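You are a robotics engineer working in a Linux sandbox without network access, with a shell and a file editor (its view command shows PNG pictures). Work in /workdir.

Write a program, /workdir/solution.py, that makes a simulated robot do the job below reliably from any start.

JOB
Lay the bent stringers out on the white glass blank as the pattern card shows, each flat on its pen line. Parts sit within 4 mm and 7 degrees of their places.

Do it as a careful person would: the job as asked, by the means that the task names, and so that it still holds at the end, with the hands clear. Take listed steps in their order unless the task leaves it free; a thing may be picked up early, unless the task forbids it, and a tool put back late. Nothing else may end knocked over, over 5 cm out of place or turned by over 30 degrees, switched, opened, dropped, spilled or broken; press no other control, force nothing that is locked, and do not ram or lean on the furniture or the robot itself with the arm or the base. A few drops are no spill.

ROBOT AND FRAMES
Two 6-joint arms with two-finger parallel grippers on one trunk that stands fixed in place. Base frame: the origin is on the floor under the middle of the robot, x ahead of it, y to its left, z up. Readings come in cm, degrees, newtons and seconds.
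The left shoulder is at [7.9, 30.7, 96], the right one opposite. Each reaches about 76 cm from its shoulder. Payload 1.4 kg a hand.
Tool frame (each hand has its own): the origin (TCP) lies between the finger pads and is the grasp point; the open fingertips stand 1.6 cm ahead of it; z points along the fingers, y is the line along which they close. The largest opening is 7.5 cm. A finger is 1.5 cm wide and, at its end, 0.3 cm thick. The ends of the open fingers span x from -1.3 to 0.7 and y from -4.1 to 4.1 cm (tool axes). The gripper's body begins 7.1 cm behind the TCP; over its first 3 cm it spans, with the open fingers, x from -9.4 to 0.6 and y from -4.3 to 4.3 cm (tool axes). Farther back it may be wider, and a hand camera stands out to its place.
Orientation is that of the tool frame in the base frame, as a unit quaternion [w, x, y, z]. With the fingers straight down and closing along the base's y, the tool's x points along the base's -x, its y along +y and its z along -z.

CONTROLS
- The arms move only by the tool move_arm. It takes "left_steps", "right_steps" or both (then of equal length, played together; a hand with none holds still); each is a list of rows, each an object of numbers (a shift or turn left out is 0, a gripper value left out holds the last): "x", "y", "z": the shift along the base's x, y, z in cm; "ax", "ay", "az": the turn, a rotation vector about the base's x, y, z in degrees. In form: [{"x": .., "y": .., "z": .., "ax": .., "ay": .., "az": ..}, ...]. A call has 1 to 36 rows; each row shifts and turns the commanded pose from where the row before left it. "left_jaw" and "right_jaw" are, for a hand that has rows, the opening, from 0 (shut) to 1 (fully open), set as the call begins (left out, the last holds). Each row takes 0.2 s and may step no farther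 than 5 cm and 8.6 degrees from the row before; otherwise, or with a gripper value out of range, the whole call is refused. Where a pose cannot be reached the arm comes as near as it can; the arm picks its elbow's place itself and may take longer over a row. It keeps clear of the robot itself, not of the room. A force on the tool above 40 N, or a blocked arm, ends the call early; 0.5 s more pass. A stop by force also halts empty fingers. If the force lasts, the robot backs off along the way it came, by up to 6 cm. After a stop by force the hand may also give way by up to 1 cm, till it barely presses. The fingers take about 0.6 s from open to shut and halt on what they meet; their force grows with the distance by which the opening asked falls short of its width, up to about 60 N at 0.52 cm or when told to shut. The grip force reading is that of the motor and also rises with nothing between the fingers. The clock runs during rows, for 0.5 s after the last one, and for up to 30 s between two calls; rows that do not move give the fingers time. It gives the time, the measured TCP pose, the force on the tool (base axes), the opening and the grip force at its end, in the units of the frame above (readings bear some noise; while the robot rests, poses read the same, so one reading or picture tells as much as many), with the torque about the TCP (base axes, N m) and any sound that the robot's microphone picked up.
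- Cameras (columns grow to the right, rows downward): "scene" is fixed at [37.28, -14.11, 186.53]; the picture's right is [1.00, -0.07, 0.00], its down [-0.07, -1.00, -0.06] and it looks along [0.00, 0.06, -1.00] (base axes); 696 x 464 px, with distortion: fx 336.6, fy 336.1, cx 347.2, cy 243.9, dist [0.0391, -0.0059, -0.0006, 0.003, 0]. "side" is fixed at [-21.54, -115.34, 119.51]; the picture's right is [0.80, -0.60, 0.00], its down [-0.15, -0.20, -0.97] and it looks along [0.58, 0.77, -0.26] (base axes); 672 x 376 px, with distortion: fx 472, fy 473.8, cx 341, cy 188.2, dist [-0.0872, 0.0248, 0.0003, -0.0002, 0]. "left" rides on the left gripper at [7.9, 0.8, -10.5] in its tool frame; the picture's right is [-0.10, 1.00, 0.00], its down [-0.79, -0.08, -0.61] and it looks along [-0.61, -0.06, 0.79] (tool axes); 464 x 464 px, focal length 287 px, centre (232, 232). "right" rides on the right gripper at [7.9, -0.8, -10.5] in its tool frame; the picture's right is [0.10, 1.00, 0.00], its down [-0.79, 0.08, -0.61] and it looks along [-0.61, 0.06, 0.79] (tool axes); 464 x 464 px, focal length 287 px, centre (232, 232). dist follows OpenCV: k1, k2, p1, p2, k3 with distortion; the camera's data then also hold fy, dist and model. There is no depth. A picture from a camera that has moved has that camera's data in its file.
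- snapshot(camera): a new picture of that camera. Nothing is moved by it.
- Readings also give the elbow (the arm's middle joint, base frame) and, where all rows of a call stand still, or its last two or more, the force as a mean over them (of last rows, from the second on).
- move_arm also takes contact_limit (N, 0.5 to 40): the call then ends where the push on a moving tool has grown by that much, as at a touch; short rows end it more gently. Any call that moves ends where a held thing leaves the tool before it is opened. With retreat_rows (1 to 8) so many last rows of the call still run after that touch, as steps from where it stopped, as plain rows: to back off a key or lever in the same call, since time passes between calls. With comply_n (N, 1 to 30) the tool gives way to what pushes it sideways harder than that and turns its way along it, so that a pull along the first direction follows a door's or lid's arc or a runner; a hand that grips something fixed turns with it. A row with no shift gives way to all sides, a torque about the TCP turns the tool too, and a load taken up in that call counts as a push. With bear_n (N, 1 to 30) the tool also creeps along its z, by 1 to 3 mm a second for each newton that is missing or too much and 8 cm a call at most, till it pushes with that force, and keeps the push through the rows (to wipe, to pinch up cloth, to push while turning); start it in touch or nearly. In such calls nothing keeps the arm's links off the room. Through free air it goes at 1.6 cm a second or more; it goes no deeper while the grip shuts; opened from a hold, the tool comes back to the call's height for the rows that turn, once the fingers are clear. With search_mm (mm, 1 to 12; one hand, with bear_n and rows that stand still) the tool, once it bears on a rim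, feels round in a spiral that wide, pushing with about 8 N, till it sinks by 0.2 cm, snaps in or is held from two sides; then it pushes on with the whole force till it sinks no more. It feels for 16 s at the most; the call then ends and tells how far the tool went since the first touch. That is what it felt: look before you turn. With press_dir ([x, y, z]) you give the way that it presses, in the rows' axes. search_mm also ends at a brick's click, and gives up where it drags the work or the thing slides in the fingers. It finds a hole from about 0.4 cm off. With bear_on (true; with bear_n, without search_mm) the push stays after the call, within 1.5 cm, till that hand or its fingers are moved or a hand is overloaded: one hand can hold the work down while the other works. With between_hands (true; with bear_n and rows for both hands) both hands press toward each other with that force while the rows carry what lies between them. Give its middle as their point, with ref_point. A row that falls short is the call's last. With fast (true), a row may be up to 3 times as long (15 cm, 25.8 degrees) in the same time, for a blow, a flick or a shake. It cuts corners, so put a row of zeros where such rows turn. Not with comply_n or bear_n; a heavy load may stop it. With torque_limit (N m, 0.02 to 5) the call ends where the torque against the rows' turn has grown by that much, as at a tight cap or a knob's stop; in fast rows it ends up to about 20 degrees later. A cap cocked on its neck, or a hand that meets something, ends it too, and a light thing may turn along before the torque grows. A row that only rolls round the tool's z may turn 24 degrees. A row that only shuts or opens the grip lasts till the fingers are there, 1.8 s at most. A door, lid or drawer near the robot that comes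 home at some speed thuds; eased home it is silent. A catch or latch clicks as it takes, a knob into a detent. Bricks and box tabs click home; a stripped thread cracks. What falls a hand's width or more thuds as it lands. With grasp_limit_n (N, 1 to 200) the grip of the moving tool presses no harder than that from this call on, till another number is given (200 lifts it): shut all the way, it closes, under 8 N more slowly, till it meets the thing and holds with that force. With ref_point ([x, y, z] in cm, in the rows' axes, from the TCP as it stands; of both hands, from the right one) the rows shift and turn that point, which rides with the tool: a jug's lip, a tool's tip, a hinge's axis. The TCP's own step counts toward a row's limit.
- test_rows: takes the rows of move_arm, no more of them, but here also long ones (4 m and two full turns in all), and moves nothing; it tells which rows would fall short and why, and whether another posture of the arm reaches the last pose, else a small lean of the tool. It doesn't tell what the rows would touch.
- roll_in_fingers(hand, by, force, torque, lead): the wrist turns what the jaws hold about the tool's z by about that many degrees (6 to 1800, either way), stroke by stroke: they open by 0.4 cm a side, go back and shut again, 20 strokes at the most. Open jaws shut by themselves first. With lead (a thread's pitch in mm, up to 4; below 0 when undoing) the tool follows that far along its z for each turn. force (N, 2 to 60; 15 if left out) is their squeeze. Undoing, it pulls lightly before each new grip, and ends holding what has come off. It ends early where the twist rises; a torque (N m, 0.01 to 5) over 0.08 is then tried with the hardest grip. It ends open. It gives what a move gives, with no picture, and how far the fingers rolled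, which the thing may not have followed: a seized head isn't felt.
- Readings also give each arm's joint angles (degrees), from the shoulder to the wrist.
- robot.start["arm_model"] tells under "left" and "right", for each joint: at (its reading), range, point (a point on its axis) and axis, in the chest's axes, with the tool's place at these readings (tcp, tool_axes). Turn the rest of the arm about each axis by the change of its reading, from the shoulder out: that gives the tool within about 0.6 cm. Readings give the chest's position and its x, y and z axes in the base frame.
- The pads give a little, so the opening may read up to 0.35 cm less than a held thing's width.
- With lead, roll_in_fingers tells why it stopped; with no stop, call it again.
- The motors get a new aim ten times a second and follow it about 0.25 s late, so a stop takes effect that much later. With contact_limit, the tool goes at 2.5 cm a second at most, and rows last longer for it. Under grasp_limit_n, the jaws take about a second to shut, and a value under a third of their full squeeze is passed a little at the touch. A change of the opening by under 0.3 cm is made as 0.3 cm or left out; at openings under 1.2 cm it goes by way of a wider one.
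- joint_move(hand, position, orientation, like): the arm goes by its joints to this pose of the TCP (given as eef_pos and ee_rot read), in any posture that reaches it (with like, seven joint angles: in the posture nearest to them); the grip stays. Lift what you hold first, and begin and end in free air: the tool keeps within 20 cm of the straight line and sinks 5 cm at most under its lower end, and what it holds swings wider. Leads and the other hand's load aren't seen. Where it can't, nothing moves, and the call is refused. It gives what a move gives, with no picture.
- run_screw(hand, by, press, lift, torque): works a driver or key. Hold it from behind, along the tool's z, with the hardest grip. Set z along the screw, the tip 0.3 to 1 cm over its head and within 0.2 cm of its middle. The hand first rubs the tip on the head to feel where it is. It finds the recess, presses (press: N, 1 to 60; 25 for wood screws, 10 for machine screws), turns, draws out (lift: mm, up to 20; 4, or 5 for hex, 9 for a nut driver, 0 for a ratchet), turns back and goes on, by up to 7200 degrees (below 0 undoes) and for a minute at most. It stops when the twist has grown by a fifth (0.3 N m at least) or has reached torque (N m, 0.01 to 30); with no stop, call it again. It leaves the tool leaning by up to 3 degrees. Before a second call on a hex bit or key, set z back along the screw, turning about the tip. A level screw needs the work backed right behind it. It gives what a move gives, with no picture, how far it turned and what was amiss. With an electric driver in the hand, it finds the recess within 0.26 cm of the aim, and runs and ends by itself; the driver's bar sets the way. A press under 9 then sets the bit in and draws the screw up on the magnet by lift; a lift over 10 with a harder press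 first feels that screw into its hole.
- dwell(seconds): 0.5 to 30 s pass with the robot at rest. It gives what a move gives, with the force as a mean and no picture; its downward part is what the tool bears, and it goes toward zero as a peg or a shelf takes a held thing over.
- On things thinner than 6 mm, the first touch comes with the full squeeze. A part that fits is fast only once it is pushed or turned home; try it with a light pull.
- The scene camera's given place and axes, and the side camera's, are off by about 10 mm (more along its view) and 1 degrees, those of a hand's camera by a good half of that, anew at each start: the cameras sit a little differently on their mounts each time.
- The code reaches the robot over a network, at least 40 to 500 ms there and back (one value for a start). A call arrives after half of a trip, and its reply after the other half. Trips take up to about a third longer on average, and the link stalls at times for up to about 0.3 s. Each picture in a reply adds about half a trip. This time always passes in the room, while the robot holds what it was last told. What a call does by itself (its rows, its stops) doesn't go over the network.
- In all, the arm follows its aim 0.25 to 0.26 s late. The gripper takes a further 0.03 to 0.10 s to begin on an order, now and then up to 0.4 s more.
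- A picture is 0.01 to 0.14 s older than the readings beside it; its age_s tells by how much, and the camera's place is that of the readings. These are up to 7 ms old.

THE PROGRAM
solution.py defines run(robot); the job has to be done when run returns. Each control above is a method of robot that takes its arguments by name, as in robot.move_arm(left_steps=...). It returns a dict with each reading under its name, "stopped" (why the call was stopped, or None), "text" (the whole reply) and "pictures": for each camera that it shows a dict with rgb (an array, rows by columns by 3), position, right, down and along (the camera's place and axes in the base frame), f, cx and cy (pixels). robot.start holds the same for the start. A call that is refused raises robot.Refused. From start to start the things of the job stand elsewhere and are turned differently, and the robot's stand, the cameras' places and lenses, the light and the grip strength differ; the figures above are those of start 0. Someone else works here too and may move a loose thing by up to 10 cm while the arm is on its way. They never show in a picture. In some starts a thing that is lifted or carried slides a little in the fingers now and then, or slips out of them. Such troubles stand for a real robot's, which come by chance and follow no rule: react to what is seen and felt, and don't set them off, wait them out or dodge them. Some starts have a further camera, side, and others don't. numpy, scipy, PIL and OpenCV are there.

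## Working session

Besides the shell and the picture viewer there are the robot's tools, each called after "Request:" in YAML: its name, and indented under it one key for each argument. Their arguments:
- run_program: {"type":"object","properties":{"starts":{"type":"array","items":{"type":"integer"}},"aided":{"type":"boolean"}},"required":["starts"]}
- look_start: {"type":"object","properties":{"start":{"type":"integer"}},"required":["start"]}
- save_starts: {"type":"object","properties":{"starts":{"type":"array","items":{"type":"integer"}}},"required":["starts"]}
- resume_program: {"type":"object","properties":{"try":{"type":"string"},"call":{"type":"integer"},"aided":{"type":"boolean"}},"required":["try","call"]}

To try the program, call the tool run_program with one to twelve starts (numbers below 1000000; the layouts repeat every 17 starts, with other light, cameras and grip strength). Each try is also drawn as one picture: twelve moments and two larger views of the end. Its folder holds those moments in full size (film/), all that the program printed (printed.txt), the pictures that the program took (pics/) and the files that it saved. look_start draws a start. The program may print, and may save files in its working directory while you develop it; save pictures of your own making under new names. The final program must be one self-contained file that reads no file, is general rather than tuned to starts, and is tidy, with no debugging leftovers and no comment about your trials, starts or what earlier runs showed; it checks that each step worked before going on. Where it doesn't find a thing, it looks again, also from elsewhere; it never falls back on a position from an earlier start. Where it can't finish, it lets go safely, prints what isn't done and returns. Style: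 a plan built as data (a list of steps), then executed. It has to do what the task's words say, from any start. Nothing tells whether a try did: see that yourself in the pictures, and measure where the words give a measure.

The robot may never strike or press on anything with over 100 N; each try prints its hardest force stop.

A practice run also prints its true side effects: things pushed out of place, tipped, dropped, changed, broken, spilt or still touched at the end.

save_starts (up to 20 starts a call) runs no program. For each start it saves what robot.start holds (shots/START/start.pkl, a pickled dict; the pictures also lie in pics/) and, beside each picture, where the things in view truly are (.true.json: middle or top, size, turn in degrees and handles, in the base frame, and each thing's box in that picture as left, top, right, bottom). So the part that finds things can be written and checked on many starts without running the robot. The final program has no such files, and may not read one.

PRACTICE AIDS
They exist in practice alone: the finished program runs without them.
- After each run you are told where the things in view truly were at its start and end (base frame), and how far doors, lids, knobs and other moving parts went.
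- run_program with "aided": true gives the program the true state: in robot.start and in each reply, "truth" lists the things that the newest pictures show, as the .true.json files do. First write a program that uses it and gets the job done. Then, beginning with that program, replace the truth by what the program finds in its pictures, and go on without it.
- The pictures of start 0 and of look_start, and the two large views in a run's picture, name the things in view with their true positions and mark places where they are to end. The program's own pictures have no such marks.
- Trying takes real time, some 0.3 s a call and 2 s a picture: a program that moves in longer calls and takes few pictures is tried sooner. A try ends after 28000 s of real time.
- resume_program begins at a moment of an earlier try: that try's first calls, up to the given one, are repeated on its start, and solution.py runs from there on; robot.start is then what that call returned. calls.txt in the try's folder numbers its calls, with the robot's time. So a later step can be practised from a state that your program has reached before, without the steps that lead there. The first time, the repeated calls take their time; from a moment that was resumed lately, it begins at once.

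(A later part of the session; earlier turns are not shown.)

```bash
cd /workdir/dev; cat p5_arm.py; cat p6_grasp.py
```

```text
# -------------------------------------------------------------------- arms

TOUCH = 9.0
CAMERA_PLACE = np.array([7.9, 0.0, -10.45])


def box_distance(P, low, high):
    return np.linalg.norm(np.maximum(np.maximum(low - P, P - high), 0), axis=-1)


def room(hand, tools, opening, card, load=np.zeros((0, 3))):
    """For each tool pose, the least distance of the wrist, hand and load from the card, the robot and the table."""
    w = opening / 2
    balls = np.array([[-1.8, w + 1.5, -5.2, 3.0], [-1.8, -w - 1.5, -5.2, 3.0], [-1.8, 2.3, -8.3, 3.0],
                      [-1.8, -2.3, -8.3, 3.0], [-7.0, 2.3, -8.3, 3.0], [-7.0, -2.3, -8.3, 3.0],
                      [8.4, 0.8 * SIDE[hand], -11.3, 2.3], [3.0, 0.0, -12.5, 1.5], [-CRANK, 0.0, -12.5, 3.2],
                      [-CRANK, 0.0, -17.0, 3.5], [-0.8, w + 0.3, -1.8, 1.7], [-0.8, -w - 0.3, -1.8, 1.7],
                      [5.3, 0, -6.5, 0], [2.7, 0, -2.5, 0], *flat(load)])
    a = ik(hand, tools)[0]
    forearm = Rotation.from_euler("ZY", np.c_[a[:, 0], a[:, 1:4].sum(1)]).as_matrix()
    wrist = apply(tools, [(-CRANK, 0, -HAND)]) + np.stack([7.0 * forearm[..., 0], WRIST * forearm[..., 2]], 1)
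    centres, radii = np.concatenate([wrist, apply(tools, balls[:, :3])], 1), np.r_[3.9, 4.0, balls[:, 3]]
    on_card = apply(inv(card @ pose(ry(CARD_LEAN))), centres)
    gaps = np.min([box_distance(on_card, (0, -CARD_HALF, -5), (30, CARD_HALF, CARD_HEIGHT)),
                   box_distance(centres, *BEAM), box_distance(abs(centres), *SHOULDER) - SHOULDER_RADIUS,
                   card[0, 3] + 14.0 - centres[..., 0]], 0)
    return np.minimum((gaps - radii).min(1), (centres[:, :12, 2] - radii[:12]).min(1) - TABLE - 1.0)


def fingertips(opening):
    return np.array([(x, y * (opening / 2 + 0.27), TIP) for x in (-0.55, 0.55) for y in (-1, 1)])


def row(a, b):
    """The move_arm row that leads from pose a to pose b."""
    values = np.r_[b[:3, 3] - a[:3, 3], np.degrees(rotvec(b[:3, :3] @ a[:3, :3].T))]
    return dict(zip(("x", "y", "z", "ax", "ay", "az"), map(float, values)))


def rows_between(a, b, step, turn):
    far, angle = gap(a, b)
    return int(max(far / step, angle / turn)) + 1


def joint_path(hand, a, b):
    """Joint angles on the way from a to b, without a, a row apart."""
    probe = [fk(hand, a + (b - a) * t) for t in np.linspace(0, 1, 9)]
    rows = np.max([np.divide(gap(p, q), (3.3, 7.5)) for p, q in zip(probe, probe[1:])])
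    return [a + (b - a) * t for t in np.linspace(0, 1, int(rows * 8) + 2)[1:]]


class Trouble(Exception):
    """A step did not work."""


class FellShort(Trouble):
    """An arm could not follow its rows."""


def play(paths, opening=None, **options):
    """Commands each arm's poses together, a row each."""
    robot = next(iter(paths)).robot
    if opening is not None:
        options.update({arm.hand + "_jaw": opening / JAW for arm in paths})
    for first in range(0, max(map(len, paths.values())), 36):
        ways = {arm: [arm.command] + path[first:first + 36] for arm, path in paths.items()}
        reply = robot.move_arm(**{arm.hand + "_steps": [row(a, b) for a, b in zip(way, way[1:])]
                                  for arm, way in ways.items()}, **options)
        short = "out of reach" in reply["text"]
        for arm, way in ways.items():
            arm.read(reply)
            arm.command = arm.reading if reply["stopped"] or short else way[-1]
        if reply["stopped"]:
            raise Trouble(f"the arm stopped: {reply['stopped']}")
        if short:
            raise FellShort("the arm fell short of its pose")


def slide(goals, step, still=1, **options):
    """Takes each arm straight to its commanded pose."""
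    count = max(rows_between(arm.command, goal, step, 5.0) for arm, goal in goals.items())
    play({arm: [between(arm.command, goal, min(k / count, 1)) for k in range(1, count + still + 1)]
          for arm, goal in goals.items()}, **options)


class Arm:
    """One arm. It is aimed with true tool poses, which the world's model turns into what the joints must read."""

    CLEAR = TABLE + 4.4

    def __init__(self, robot, world, hand):
        self.robot, self.world, self.hand = robot, world, hand
        self.read(robot.start)
        self.command = self.reading
        self.error, self.load = np.eye(4), np.zeros((0, 3))
        self.rest = pose(rz(0.8 * SIDE[hand]) @ DOWN, (21.0, 46.0 * SIDE[hand], 96.0))

    def read(self, reply):
        self.reading = read_pose(reply, self.hand)
        self.joints = ik(self.hand, self.reading)[0]
        self.opening = reply[self.hand + "_width"]
        self.force = np.array(reply[self.hand + "_contact_force"])

    def tool(self):
        return self.error @ self.world.tool(self.hand, self.joints)

    def aim(self, T):
        return self.world.reading_for(self.hand, inv(self.error) @ T)

    def jaws(self, opening, squeeze=200.0):
        play({self: [self.command] * 2}, opening, grasp_limit_n=squeeze)

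    def slide(self, T, step=1.5, **options):
        """Goes straight to a true pose."""
        slide({self: self.aim(T)}, step, **options)

    def nudge(self, T, step=1.0, **options):
        """Changes the command by what the tool lacks of a true pose, so that the joints' friction is made up for."""
        goal = self.aim(T)
        turn, shift = goal[:3, :3] @ self.reading[:3, :3].T, goal[:3, 3] - self.reading[:3, 3]
        slide({self: pose(turn @ self.command[:3, :3], self.command[:3, 3] + shift)}, step, **options)

    def settle(self, T, tolerance, tries=4):
        """Nudges the tool until it is at a true pose."""
        for _ in range(tries):
            far, angle = gap(self.tool(), T)
            if far < tolerance and angle < 12 * tolerance:
                break
            self.nudge(T)

    def touch_down(self, T):
        """Lowers the fingertips to a true pose, and on or back till they bear lightly on the ground."""
        give = np.clip(math.dist(abs(T[:2, 3]), SHOULDER[0, :2]) ** 2 / 50000, 0.015, 0.05)
        self.nudge(raised(T, -TOUCH * give), 0.6)
        for _ in range(4):
            if abs(self.force[2] - TOUCH) < 4.5 or self.tool()[2, 3] < T[2, 3] - 0.4:
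                break
            slide({self: raised(self.command, (self.force[2] - TOUCH) * give)}, 1.0)

    def cleared(self, T, opening=JAW):
        """The pose, raised if need be so that the fingers and their load pass over all that lies on the table."""
        return raised(T, max(0, self.CLEAR - apply(T, np.vstack([fingertips(opening), self.load]))[:, 2].min()))

    def room(self, tools, opening=JAW):
        return room(self.hand, np.array(tools), opening, self.world.card(), self.load)

    def route(self, goal, opening, skip):
        """Poses on a way that keeps the hand clear of the room, by way of a high pose if need be or if told to skip."""
        a, b = np.clip(ik(self.hand, self.command)[0], *(LIMITS[self.hand] + (0.06, -0.06)).T), ik(self.hand, goal)[0]
        wanted = min(2.5, self.room([self.command, goal], opening).min() - 0.3)
        drawn_in = np.radians([-5, 5, -5, 0])
        ways = [[a, b]] + [[a, np.r_[(a[0] + b[0]) / 2, np.radians(high), 0, (a[5] + b[5]) / 2], b]
                           for high in ((25, 5, -35), (10, 0, -25), (0, 0, -10), (-10, 5, -2))]
        best = None
        for way in ways[skip:] + [[a, np.r_[a[0], drawn_in, a[5]], np.r_[b[0], drawn_in, b[5]], b]]:
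            path = [self.cleared(fk(self.hand, q), opening)
                    for p, r in zip(way, way[1:]) for q in joint_path(self.hand, p, r)]
            lack = wanted - self.room(path, opening).min()
            if best is None or lack < best[0]:
                best = lack, path
            if lack <= 0:
                break
        path = [self.command] + best[1] + [goal]
        return [between(p, q, (k + 1) / n) for p, q in zip(path, path[1:])
                for n in [rows_between(p, q, 4.6, 8.4)] for k in range(n)]

    def travel(self, T, opening=None, onward=None):
        """Goes through free air to a true pose, and from there straight onward to another."""
        if gap(self.cleared(self.tool(), self.opening), self.tool())[0] > 0.6:
            self.slide(self.cleared(self.tool(), self.opening), still=0)
        self.error = np.eye(4)
        ending = [between(self.aim(T), self.aim(T if onward is None else onward), t)
                  for t in ((1, 1) if onward is None else (0, 0.4, 0.8, 1, 1))]
        for skip in (0, 1, 2):
            try:
                play({self: self.route(self.aim(T), opening or self.opening, skip) + ending}, opening)
            except FellShort:
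                note("short", self.hand, self.reading[:3, 3], T[:3, 3])
                continue
            if gap(self.reading, ending[-1])[0] < 3:
                return
            self.command = self.reading
        raise FellShort(f"the {self.hand} arm cannot get to its pose")

    def look_pose(self, target, distance, azimuth):
        """A free pose that shows the target, as near as may be to the given distance and direction."""
        R, in_tool = rz(azimuth) @ LOOK_TURNS, CAMERA_PLACE + distance * LOOK_SCALES * unit([-0.42, 0, 0.91])
        T = poses_of(R, target - (R @ in_tool[..., None])[..., 0])
        sight = np.linspace(target, apply(T, [CAMERA_PLACE])[:, 0], 12)
        free = (self.room(T) > 2.5) & (box_distance(sight, *BEAM).min(0) > 1.5)
        return next(iter(T[free & (ik(self.hand, T)[1] > 0.12) & (T[:, 2, 3] > 81)]), None)

    def picture(self):
        picture = self.robot.snapshot(camera=self.hand)["pictures"][self.hand]
        return hand_view(picture, self.hand, self.opening, self.world.nominal[self.hand])


LOOK_CHOICES = sorted(itertools.product(np.radians(np.arange(-180, 180, 15)), np.radians([0, 10, -10, 20, -20, -30]),
                                        np.radians([0, 12, -12, 24, -24]), (1, 0.85, 1.15)),
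                      key=lambda c: abs(c[0]) + 2 * abs(c[1]) + 2.5 * abs(c[2]) + 2 * abs(c[3] - 1))
LOOK_TURNS = np.array([rz(yaw) @ ry(pitch) @ rx(roll) @ DOWN for yaw, pitch, roll, _ in LOOK_CHOICES])
LOOK_SCALES = np.array(LOOK_CHOICES)[:, 3:]


# ------------------------------------------------------ planning the grasps

OPENINGS, LET_GO = (1.7, 1.2), 1.3
DEEPEST, DROP, HOVER = 0.42, 0.12, 4.5
Move = namedtuple("Move", "cost part goal hand tool opening pressed grip")


def finger_profile(z):
    """The finger's back edge, front edge and thickness at a tool z."""
    return [np.interp(-z, -FINGER[:, 0], FINGER[:, k]) for k in (1, 2, 3)]


def underside(opening, margin):
    """Points on the lower surface of the space that the fingers sweep as they shut, grown by a margin."""
    points = []
    for z in (TIP, 1.3, 0.9, 0.4, -0.4):
        back, front, thick = finger_profile(z)
        half = opening / 2 + thick + margin
        points += [(x, y, z) for x in np.linspace(back - margin, front + margin, 6 if z == TIP else 2)
                   for y in np.linspace(-half, half, 9)]
    return np.array(points)


def headroom(tools, points, relief):
    """How far each tool pose can sink before one of the points meets the relief."""
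    P = apply(tools, points)
    return (P[..., 2] - relief.height(P)).min(-1)


def clearance(tools, opening, P):
    """For each tool pose, the distance of rods through the points P from the space that the fingers sweep."""
    x, y, z = apply(inv(tools), np.vstack([P, np.zeros(3)])).transpose(2, 0, 1)
    back, front, thick = finger_profile(z)
    return np.max([back - x, x - front, abs(y) - opening / 2 - thick, z - TIP], 0).min(1) - ROD


def points_near(part, others):
    P = np.vstack([other.points() for other in others] + [np.zeros((0, 3))])
    return P[line_distance(P[:, :2], part.line()[:, :2]) < 2.5]


class Grasps:
    """The ways to pinch a part across one of its legs, with what each is likely to cost."""

    def __init__(self, part, others, relief, misses):
        self.part, self.card = part, relief.card
        found = [self.on_leg(leg, opening, points_near(part, others), relief)
                 for leg in range(len(part.shape) - 1) for opening in OPENINGS]
        self.cost, self.tools, self.openings, self.pressed, self.grips = (np.concatenate(a) for a in zip(*found))
        for miss in misses:
            self.cost += 1.5 * (np.linalg.norm(self.tools[:, :3, 3] - miss[:3, 3], axis=1) < 1.2)
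        self.reach = {hand: self.reach_cost(hand, self.tools) for hand in SIDE}

    def on_leg(self, leg, opening, obstacles, relief):
        line = self.part.line()
        a, b = line[leg], line[leg + 1]
        length = np.linalg.norm(b - a)
        t, way, pitch, roll = np.array(list(itertools.product(
            np.linspace(0.7, length - 0.7, round(length / 0.35) - 2), (1, -1),
            np.radians(np.arange(-40, 41, 10)), np.radians([0, 15, -15])))).T
        u, spots = way[:, None] * unit(b - a), a + t[:, None] * unit(b - a)
        y = Rotation.from_rotvec(u * roll[:, None]).apply(units(np.cross((0, 0, -1.0), u)))
        down = np.cross(u, y)
        z = Rotation.from_rotvec(y * pitch[:, None]).apply(down)
        R = np.stack([np.cross(y, z), y, z], 2)
        corner = np.c_[-0.55 * np.sign(pitch), 0 * t, TIP + 0 * t]
        tools = poses_of(R, spots - (R @ corner[..., None])[..., 0])
        sure, likely = (headroom(tools, underside(opening, margin), relief) for margin in (0.25, -0.1))
        ground = relief.height(apply(tools, underside(opening, -0.1)[:54])).reshape(-1, 6, 9).max(1)
        astride = np.ptp(ground, axis=1) > 0.3
        pressed = (likely < DEEPEST + 0.15) & ~astride
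        depth = np.where(pressed, likely, np.clip(likely - 0.15, np.minimum(likely, 0.08), DEEPEST))
        tools = raised(tools, -depth)
        own = np.delete(along_lines([line], 0.2, 0)[0], along_lines([line], 0.2, 0)[2] == leg, 0)
        free = clearance(tools, opening, np.vstack([obstacles, own]))
        middle = apply(inv(tools), line.mean(0, keepdims=True))[:, 0]
        lean = np.arccos(-z[:, 2])
        awkward = 2.5 * lean ** 2 + 1.5 * pitch ** 2 + 3 * abs(roll)
        off_middle = (0.12 * np.linalg.norm(middle, axis=1) + 0.2 * (middle[:, 0] < 0)
                      + 0.5 * np.clip(1.2 - np.minimum(t, length - t), 0, 1))
        cramped = (5 * np.clip(0.8 - free, 0, 1) ** 2 + 3 * np.clip(depth + 0.1 - sure - 0.15 * pressed, 0, 0.6)
                   + 0.5 * (opening < OPENINGS[0]))
        shallow = 10 * np.clip(0.08 - depth, 0, 1) + 2.5 * (astride & (likely < 0.3))
        cost = awkward + off_middle + cramped + shallow
        keep = (free > 0.1) & (depth > -0.12) & (lean < 0.8)
        grips = poses_of(np.stack([u, y, down], 2), spots)
        return cost[keep], tools[keep], np.full(keep.sum(), opening), pressed[keep], grips[keep]

    def reach_cost(self, hand, tools):
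        above = raised(tools, HOVER)
        margin = np.minimum(ik(hand, tools)[1], ik(hand, above)[1])
        cost, near = np.full(len(tools), np.inf), margin > 0.1
        if near.any():
            free = np.min([room(hand, T[near], OPENINGS[0], self.card) for T in (tools, above)], 0)
            tight = 12 * np.clip(0.35 - margin[near], 0, 1) ** 2 + 0.5 * np.clip(2.5 - free, 0, 2) ** 2
            cost[near] = np.where(free > 0.6, tight, np.inf)
        return cost

    def best(self, goals, others):
        """The cheapest move that lays the part down as one of the goals (parts), or None."""
        moves = []
        for goal, hand in itertools.product(goals, SIDE):
            some = np.flatnonzero(np.isfinite(self.reach[hand]))
            if len(some):
                lays = goal.T @ inv(self.part.T) @ self.tools[some]
                cost = (self.cost[some] + self.reach[hand][some] + self.reach_cost(hand, lays)
                        + 2.5 * np.arccos(np.clip(-lays[:, 2, 2], -1, 1)) ** 2 + 6 * lays[:, 2, 1] ** 2)
                cost[(clearance(lays, LET_GO, points_near(goal, others)) < 0.2) | (lays[:, 2, 2] > -0.65)] = np.inf
                k = some[cost.argmin()]
                moves.append(Move(cost.min(), self.part, goal, hand,
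                                  self.tools[k], self.openings[k], self.pressed[k], self.grips[k]))
        return cheapest(moves)


def cheapest(moves):
    return min((move for move in moves if move and move.cost < np.inf), key=lambda move: move.cost, default=None)


def ways_to_lie(part, line):
    """The poses, as parts, in which a part covers a level polyline without being turned over."""
    goals = []
    for order in (line, line[::-1]):
        T = rigid_fit(part.shape, order)
        if abs(apply(T, part.shape) - order).max() < 0.2 and T[2, 2] * part.T[2, 2] > 0:
            goals.append(Part(part.kind, T))
    return goals


def misfit(part, line):
    """How far a part is from lying on a polyline: the shift (cm) of its middle or its ends, and its turn (degrees)."""
    def apart(goal):
        middles = [(part.shape.min(0) + part.shape.max(0)) / 2, part.samples.mean(0)]
        middle = np.linalg.norm(apply(part.T, middles) - apply(goal.T, middles), axis=1).max()
        ends = np.linalg.norm((part.line() - goal.line())[:, :2], axis=1).max()
        return max(middle, 0.75 * ends), gap(part.T, goal.T)[1]

    return min(map(apart, ways_to_lie(part, line)), key=lambda g: g[0] + g[1] / 15, default=(np.inf, np.inf))


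def parking_places(part, relief, allowed, count=150):
    """Random level poses, among the allowed ones, in which the part would rest firmly; the nearest first."""
    random, goals = np.random.default_rng(0), []
    upright = pose(rx(0 if part.T[2, 2] > 0 else np.pi))
    firm = max(-0.45, 0.7 * overhang(part.shape, part.samples.mean(0)))
    for x, y, turn in random.uniform((-13, -46, -np.pi), (12, 46, np.pi), (2500, 3)):
        T = relief.table @ planar(x, y, turn, 0) @ upright
        P = apply(T, np.vstack([part.shape, part.samples]))
        heights = relief.height(P)
        around = relief.height(P + np.array([[[0.5, 0.5, 0]], [[0.5, -0.5, 0]], [[-0.5, 0.5, 0]], [[-0.5, -0.5, 0]]]))
        on_table = apply(inv(relief.table), P)[:, 0].min() > 2 - TABLE_FRONT
        if (on_table and around.max() < min(heights.max() + 0.12, TABLE + 2.5)
                and overhang(P[heights > heights.max() - 0.12], P.mean(0)) < firm and allowed(P)):
            goals.append(Part(part.kind, raised(T, heights.max() + ROD - T[2, 3])))
            if len(goals) == count:
                break
    return sorted(goals, key=lambda goal: np.linalg.norm(goal.T[:2, 3] - (part.T[:2, 3] + relief.table[:2, 3]) / 2))


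# ---------------------------------------------------------- moving the blank

LEAN, LIFT, INSET = math.radians(30), 1.4, 5.0


def squared(B):
    """The blank's pose with those of its axes that lie nearest to the robot's."""
    return B @ pose(rz(wrap(4 * heading(B)) / 4 - heading(B)))


def blank_grid(step):
    ticks = np.linspace(-BLANK_HALF, BLANK_HALF, round(2 * BLANK_HALF / step) + 1)
    return flat(list(itertools.product(ticks, ticks)))


def beyond_blank(B, P):
    """How far points lie outside the blank's outline; below zero inside."""
    return abs(apply(inv(B), P)[:, :2]).max(1) - BLANK_HALF


def resting_blank(x, y, turn, relief):
    """The pose in which the blank comes to rest with its middle there, and whether it neither rocks nor slopes much."""
    P = apply(planar(x, y, turn, 0), blank_grid(0.45))
    P[:, 2] = np.where(apply(inv(relief.table), P)[:, 0] > 0.5 - TABLE_FRONT, relief.height(P, relief.fixed), TABLE - 5)
    rows = np.c_[P[:, :2] - (x, y), np.ones(len(P))]
    planes = np.array([linprog((dx, dy, 1), -rows, -P[:, 2], bounds=(None, None)).x
                       for dx in (-1.2, 1.2) for dy in (-1.2, 1.2)])
    a, b, z = planes.mean(0)
    firm = np.ptp(planes[:, :2], axis=0).max() < 0.025 and math.hypot(a, b) < 0.14
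    return pose(rot((b, -a, 0)) @ rz(turn), (x, y, z)) @ pose(None, (0, 0, BLANK_THICK)), firm


def outer_tip(hand):
    """The middle of the end of the open finger that faces away from the robot's middle."""
    return np.array([-0.05, SIDE[hand] * JAW / 2, TIP])


def outer_finger(hand):
    """Points on the end and the outside of that finger."""
    return np.array([(x, SIDE[hand] * (JAW / 2 + y), z) for z in (TIP, 1.2, 0.8, 0.4, 0, -0.6)
                     for back, front, thick in [finger_profile(z)]
                     for x in np.linspace(back, front, 5) for y in (0, thick)])


def blank_hold(B, hand, pitch, out=0.0, turn=(0, 0, 0)):
    """The tool's pose that leans outward and sets its outer fingertip against the foot of the blank's side."""
    s, B = SIDE[hand], squared(B)
    R = rot(turn) @ B[:3, :3] @ rot((-s * LEAN, pitch, 0)) @ DOWN
    return pose(R, apply(B, (0, s * (BLANK_HALF + out), -BLANK_THICK)) - R @ outer_tip(hand))


def hold_pitch(hand, places, card):
    """The least pitch of the tool with which a hand can hold and lift the blank at all these places, or None."""
    for pitch in np.radians([0, -6, 6, -12, 12, -18, -24]):
        tools = np.array([raised(blank_hold(B, hand, pitch, out), up)
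                          for B in places for out in (1, -INSET) for up in (0, 4.5)])
        if ik(hand, tools)[1].min() > 0.06 and room(hand, tools, JAW, card).min() > 0.3:
            return pitch
    return None


def low_pose(B, relief):
    """The blank, leaning only sideways, as low as it can be carried there; if it tips, it soon meets the ground."""
    B, quarters = planar(*B[:2, 3], heading(squared(B)), 0), inv(squared(B)) @ B
    x, y = np.arange(-BLANK_HALF, BLANK_HALF, 0.4), np.linspace(-BLANK_HALF, BLANK_HALF, 57)
    under = [relief.height(apply(B, flat(list(itertools.product(x, y + dy)))), relief.fixed)
             for dy in np.arange(-2, 2.1)]
    ground = np.maximum(np.reshape(under, (-1, len(y))).max(0), TABLE + MAT_THICK)
    needed = ground + LIFT + 0.4 * (ground > TABLE + 0.5) * (abs(y) > 9)
    slope = min(np.linspace(-0.14, 0.14, 29), key=lambda a: (needed - a * y).max() + 2 * abs(a))
    return raised(B, (needed - slope * y).max() + BLANK_THICK) @ pose(rx(slope)) @ quarters


class Clasp:
    """Both hands, with the blank between their outer fingers."""

    def __init__(self, pitches, relief):
        self.pitches, self.relief, self.inset, self.rise = pitches, relief, 0.0, {}
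        self.shift, self.turn = ({arm: np.zeros(3) for arm in pitches} for _ in range(2))

    def set_off(self, B):
        """Works out how far above the blank's foot the fingertips come to stand beside it at B."""
        for arm, pitch in self.pitches.items():
            P = apply(blank_hold(B, arm.hand, pitch, 0.4), outer_finger(arm.hand))
            self.rise[arm] = max(-0.4, (self.relief.height(P, self.relief.fixed) - P[:, 2]).max())

    def hold(self, arm, B, out, up, turn=(0, 0, 0)):
        return raised(blank_hold(B, arm.hand, self.pitches[arm], out, turn), up + self.rise[arm])

    def go(self, B, out, up=0.0, step=0.5):
        """Commands the fingertips to so far outside and above their places on the blank at B."""
        slide({arm: arm.aim(shifted(self.hold(arm, B, out, up, self.turn[arm]), self.shift[arm]))
               for arm in self.pitches}, step, still=2)
        note("blank", self, B, out, up)

    def lacks(self, B, up):
        """What each fingertip lacks of its place."""
        return np.array([apply(self.hold(arm, B, 0, up), outer_tip(arm.hand)) - apply(arm.tool(), outer_tip(arm.hand))
                         for arm in self.pitches])

    def make_up(self, B, up=0.0, shares=(0.7, 0.7, 0.8)):
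        """Adds to the commands what the hands lack, except for the squeeze; tells whether they still hold."""
        lacks, across = self.lacks(B, up), squared(B)[:3, 1]
        inward = lacks @ across
        for arm, lack in zip(self.pitches, lacks - np.outer(inward - inward.mean(), across)):
            self.shift[arm] = np.clip(self.shift[arm] + lack * shares, -2, (2, 2, 4))
            turn = rotvec(self.hold(arm, B, 0, up)[:3, :3] @ arm.tool()[:3, :3].T)
            self.turn[arm] = np.clip(self.turn[arm] + 0.7 * turn, -0.2, 0.2)
        return inward[0] - inward[1] < 1.2 * self.inset

    def squeeze(self, B):
        """Closes in on the blank step by step, with the fingertips bearing only lightly on the table."""
        self.set_off(B)
        for _ in range(2):
            self.go(B, 0.9, 0.6, 1.0)
            self.make_up(B, 0.6)
        self.go(B, 0.9, -0.1)
        for self.inset in np.arange(0.0, INSET + 0.1):
            self.go(B, -self.inset, -0.1)
            self.make_up(B, shares=(0.6, 0, 0))
            for arm in self.pitches:
                self.shift[arm][2] += max(0, arm.force[2] - 5) / 20
            if np.ptp([arm.force[1] for arm in self.pitches]) > 38:
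                break

    def carry(self, B):
        """Takes the blank to a pose, and lifts on till neither hand hangs low."""
        for _ in range(4):
            self.go(B, -self.inset)
            if not self.make_up(B):
                raise Trouble("the blank slipped from the hands")
            if self.lacks(B, 0)[:, 2].max() < 0.4:
                break

    def release(self, B):
        """Lowers each hand till it bears on something, and takes the fingers off the blank."""
        for up in (0.7, 0.4, 0.1, -0.2):
            self.go(B, -self.inset, up, 0.3)
            for arm in self.pitches:
                self.shift[arm][2] += 0.3 * (arm.force[2] > 4)
        self.set_off(B)
        for arm in self.pitches:
            self.shift[arm][2], self.turn[arm][:] = 0, 0
        self.go(B, 0.9, 0.1)
```

```bash
cd /workdir/; cat runs/035_start95/printed.txt; ls runs/035_start95 ; wc -l runs/035_start95/calls.txt; sed -n 630,670p runs/035_start95/calls.txt | cut -c1-220; cat dev/ms.py
```

```text
Trouble: the arm stopped: stopped in row 1 (right hand): the force on the tool passed its limit at 40 N (the readings are from after the stop); the commanded pose is now the measured one
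Trouble: the arm stopped: stopped in row 17 (right hand): the held thing left the tool; the commanded pose is now the measured one
Trouble: the blank is not where it was
Trouble: the right slab is not where it was
Trouble: the red stringer is not where it was
Trouble: the fingers do not hold the orange stringer; they are 0.00 cm apart
Trouble: the fingers do not hold the blue stringer; they are 0.00 cm apart
Trouble: the blank slipped from the hands
Trouble: the right slab is not where it was
Trouble: the blank slipped from the hands
Trouble: the blank slipped from the hands
Trouble: the arm fell short of its pose
Trouble: the blank slipped from the hands
Trouble: the arm fell short of its pose
Trouble: the blank slipped from the hands
Not done: put the blank back
Trouble: the blank slipped from the hands
Trouble: the arm fell short of its pose
Trouble: the blank slipped from the hands
Trouble: the arm fell short of its pose
Trouble: the blank slipped from the hands
Trouble: the arm fell short of its pose
Not done: put the blank back
Trouble: the blank slipped from the hands
Trouble: the blank slipped from the hands
Trouble: the blank slipped from the hands
Trouble: the arm fell short of its pose
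Not done: put the blank back
Trouble: the blank slipped from the hands
Trouble: the arm fell short of its pose
Trouble: the blank slipped from the hands
Trouble: the arm fell short of its pose
Trouble: the blank slipped from the hands
Trouble: the arm fell short of its pose
Not done: put the blank back
Not done: one of the black lines has no stringer on it
Not done: one of the blue lines has no stringer on it
calls.txt
film
film.png
pics
printed.txt
solution.py
1674 runs/035_start95/calls.txt
630 1344.9 s snapshot
631 1349.4 s move_arm
632 1349.7 s snapshot
633 1355.4 s move_arm
634 1355.7 s snapshot
635 1359.5 s move_arm
636 1360.0 s snapshot
637 1363.1 s move_arm
638 1363.5 s snapshot
639 1367.7 s move_arm
640 1367.9 s snapshot
641 1370.3 s move_arm
642 1370.7 s snapshot
643 1374.6 s move_arm
644 1374.9 s snapshot
645 1388.6 s move_arm
646 1388.9 s snapshot
647 1392.4 s move_arm
648 1392.7 s snapshot
649 1398.3 s move_arm
650 1398.5 s snapshot
651 1403.1 s move_arm
652 1403.5 s snapshot
653 1411.0 s move_arm
654 1411.3 s snapshot
655 1414.8 s move_arm
656 1415.2 s snapshot
657 1420.6 s move_arm
658 1420.9 s snapshot
659 1425.4 s move_arm
660 1425.8 s snapshot
661 1432.4 s move_arm
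662 1432.8 s snapshot
663 1436.4 s move_arm
664 1436.7 s snapshot
665 1442.4 s move_arm
666 1442.7 s snapshot
667 1447.3 s move_arm
668 1447.6 s snapshot
669 1457.9 s move_arm
670 1458.2 s snapshot
"""ms.py RUN cols size n1 n2 ... (or a-b ranges, optional :step) -> m.png"""
import sys,glob,os,cv2,numpy as np
run,cols,s=sys.argv[1],int(sys.argv[2]),int(sys.argv[3])
F={int(os.path.basename(f).split('_')[0]):f for f in glob.glob(f'/workdir/runs/{run}/pics/*.png') if 'left' in f or 'right' in f}
N=[]
for a in sys.argv[4:]:
    a,_,st=a.partition(':'); lo,_,hi=a.partition('-'); N+=[n for n in sorted(F) if int(lo)<=n<=int(hi or lo)][::int(st or 1)]
ims=[]
for n in N:
    im=cv2.resize(cv2.imread(F[n]),(s,s),interpolation=cv2.INTER_AREA); cv2.putText(im,os.path.basename(F[n])[:-4],(4,s-8),0,.5,(255,0,255),2); ims.append(im)
ims+=[ims[0]*0]*(-len(ims)%cols); cv2.imwrite('m.png',np.vstack([np.hstack(ims[i:i+cols]) for i in range(0,len(ims),cols)])); print(len(N))
```

```bash
cd /workdir/dev; ls ../runs/035_start95/pics | grep png | tail -3;  ls ../runs/035_start95/pics | grep png | sed -n 150,215p | tr '\n' ' '; sed -n 690,760p ../runs/035_start95/calls.txt | awk '{printf "%s %s %s; ", $1,$2,$4}'; python3 ms.py 035_start95 4 400 625-666
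```

```text
988_right.png
993_right.png
998_right.png
1373_right.png 138_right.png 1395_left.png 1396_right.png 1416_left.png 1418_left.png 1420_left.png 1423_right.png 1425_right.png 1428_right.png 1430_right.png 1432_right.png 1434_right.png 1438_left.png 1440_left.png 1442_left.png 1448_left.png 1449_right.png 1471_left.png 1472_right.png 148_right.png 1497_left.png 1498_right.png 1517_left.png 1519_left.png 1521_left.png 1525_right.png 1527_right.png 1529_right.png 1534_left.png 1535_right.png 154_right.png 1554_left.png 1556_left.png 1558_left.png 1562_right.png 1564_right.png 1566_right.png 1571_left.png 1572_right.png 1590_left.png 1592_left.png 1594_left.png 1597_right.png 1599_right.png 159_right.png 1601_right.png 1606_left.png 1607_right.png 1627_left.png 1629_left.png 162_right.png 1631_left.png 1636_right.png 1638_right.png 1640_right.png 1642_right.png 1651_right.png 1656_right.png 1660_right.png 1665_right.png 1670_left.png 1671_right.png 1693_left.png 1694_right.png 1718_left.png 690 1494.4 move_arm; 691 1494.7 snapshot; 692 1497.0 move_arm; 693 1498.5 move_arm; 694 1499.7 move_arm; 695 1501.2 move_arm; 696 1502.4 move_arm; 697 1504.1 move_arm; 698 1505.8 move_arm; 699 1507.1 move_arm; 700 1509.4 move_arm; 701 1509.8 snapshot; 702 1511.6 move_arm; 703 1512.7 move_arm; 704 1513.0 snapshot; 705 1514.6 move_arm; 706 1515.9 move_arm; 707 1517.2 move_arm; 708 1518.7 move_arm; 709 1519.1 snapshot; 710 1522.9 move_arm; 711 1523.2 snapshot; 712 1525.2 move_arm; 713 1526.8 move_arm; 714 1527.9 move_arm; 715 1529.0 move_arm; 716 1532.8 move_arm; 717 1533.9 move_arm; 718 1536.2 move_arm; 719 1538.0 move_arm; 720 1539.3 move_arm; 721 1544.5 move_arm; 722 1544.7 snapshot; 723 1546.3 move_arm; 724 1547.5 move_arm; 725 1548.6 move_arm; 726 1549.7 move_arm; 727 1549.9 snapshot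; 728 1551.4 move_arm; 729 1552.6 move_arm; 730 1553.7 move_arm; 731 1553.9 snapshot; 732 1555.8 move_arm; 733 1556.0 snapshot; 734 1557.7 move_arm; 735 1559.0 move_arm; 736 1560.3 move_arm; 737 1561.8 move_arm; 738 1562.0 snapshot; 739 1565.1 move_arm; 740 1565.3 snapshot; 741 1570.4 move_arm; 742 1570.6 snapshot; 743 1574.0 move_arm; 744 1574.2 snapshot; 745 1579.7 move_arm; 746 1579.9 snapshot; 747 1584.3 move_arm; 748 1584.5 snapshot; 749 1592.6 move_arm; 750 1592.9 snapshot; 751 1594.7 move_arm; 752 1596.2 move_arm; 753 1597.3 move_arm; 754 1598.8 move_arm; 755 1599.9 move_arm; 756 1601.1 move_arm; 757 1603.3 move_arm; 758 1605.0 move_arm; 759 1606.3 move_arm; 760 1610.9 move_arm; 8
```

View /workdir/dev/m.png

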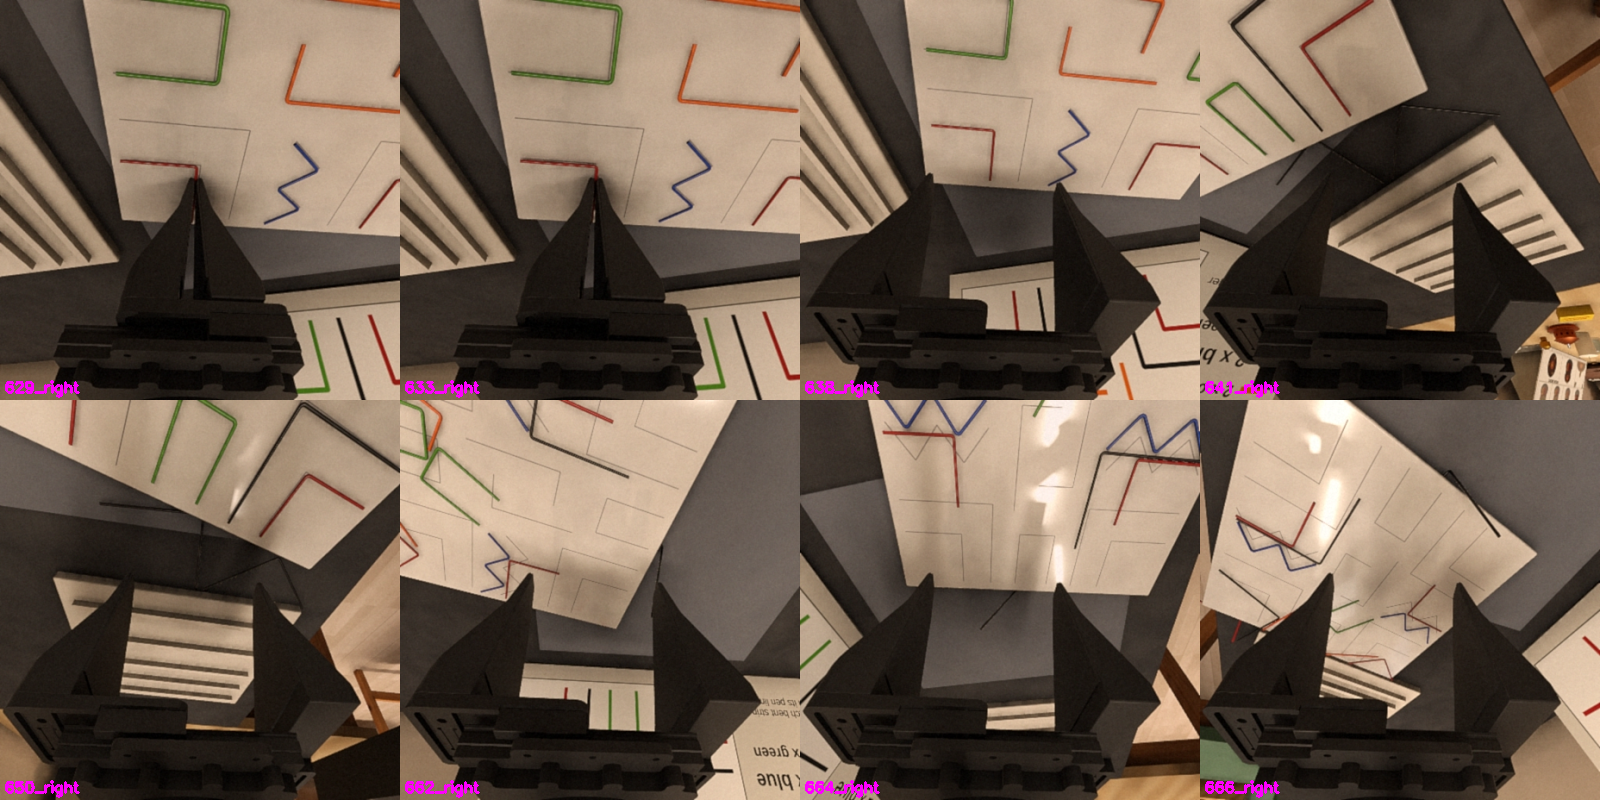

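```bash
cd /workdir/dev; python3 -c "
import cv2,numpy as np
ims=[]
for n in ('641_right','650_right'):
    im=cv2.imread(f'../runs/035_start95/pics/{n}.png').astype(np.float32)/255
    im=(im**0.55*255).astype(np.uint8)
    ims.append(cv2.resize(im[20:320,0:400],None,fx=2.2,fy=2.2,interpolation=cv2.INTER_CUBIC))
cv2.imwrite('m.png',np.hstack(ims))"; grep -n "" ../runs/035_start95/calls.txt | head -3; ls ../runs/035_start95/pics | grep png | sed 's/_.*//' | sort -n | tr '\n' ' ' | cut -c1-1500; cat ../runs/035_start95/pics/650_right.json
```

```text
1:1 4.8 s move_arm
2:2 7.6 s move_arm
3:3 7.6 s snapshot
000 000 000 000 004 007 009 012 014 017 019 022 024 027 029 032 034 037 039 042 047 049 052 054 057 059 062 064 067 069 072 074 077 079 081 085 096 102 108 111 121 125 129 135 138 148 154 159 162 172 177 182 185 195 200 205 208 218 224 227 232 235 244 250 255 257 267 270 276 278 288 293 297 300 305 309 318 324 329 331 341 346 351 355 364 367 370 376 379 381 383 385 388 390 392 394 400 401 433 435 438 441 443 445 447 449 452 454 457 459 461 463 465 475 478 483 485 487 489 491 494 496 498 500 502 504 506 508 510 512 514 518 520 522 524 526 528 530 532 534 536 538 540 542 545 547 552 553 587 589 591 594 596 598 600 602 604 607 610 612 615 624 629 633 638 641 650 662 664 666 668 670 673 675 678 680 682 685 687 689 691 693 696 698 700 702 704 706 708 710 712 714 716 718 720 723 725 727 729 731 740 745 750 752 763 766 771 773 784 789 793 795 800 802 804 806 808 810 813 824 829 832 837 839 850 852 854 856 858 868 873 878 880 889 893 895 900 902 904 906 908 910 920 925 930 932 941 944 949 951 960 963 968 971 973 975 977 979 988 993 998 1000 1002 1004 1006 1008 1017 1022 1027 1029 1038 1040 1042 1044 1046 1056 1061 1066 1068 1079 1083 1088 1090 1099 1103 1108 1110 1112 1114 1116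 1118 1120 1122 1124 1126 1128 1130 1132 1134 1136 1139 1142 1144 1146 1148 1150 1152 1154 1156 1158 1160 1162 1164 1166 1168 1170 1173 1184 1189 1192 1197 1202 1203 1217 1219 1221 1224 1226 1228 1230 1232 1234 1236 1238 1240 1246 1247 1261 1263 1265 1268 1270 1272 1274 1276 1278 1280 1283 1285 1287 1289 1293 1
{"position": [45.61, -8.47, 89.27], "right": [-0.9867, -0.1628, -0.0048], "down": [-0.1157, 0.68, 0.724], "along": [-0.1146, 0.7149, -0.6898], "f": 287.0, "cx": 232.0, "cy": 232.0, "age_s": 0.015}
```

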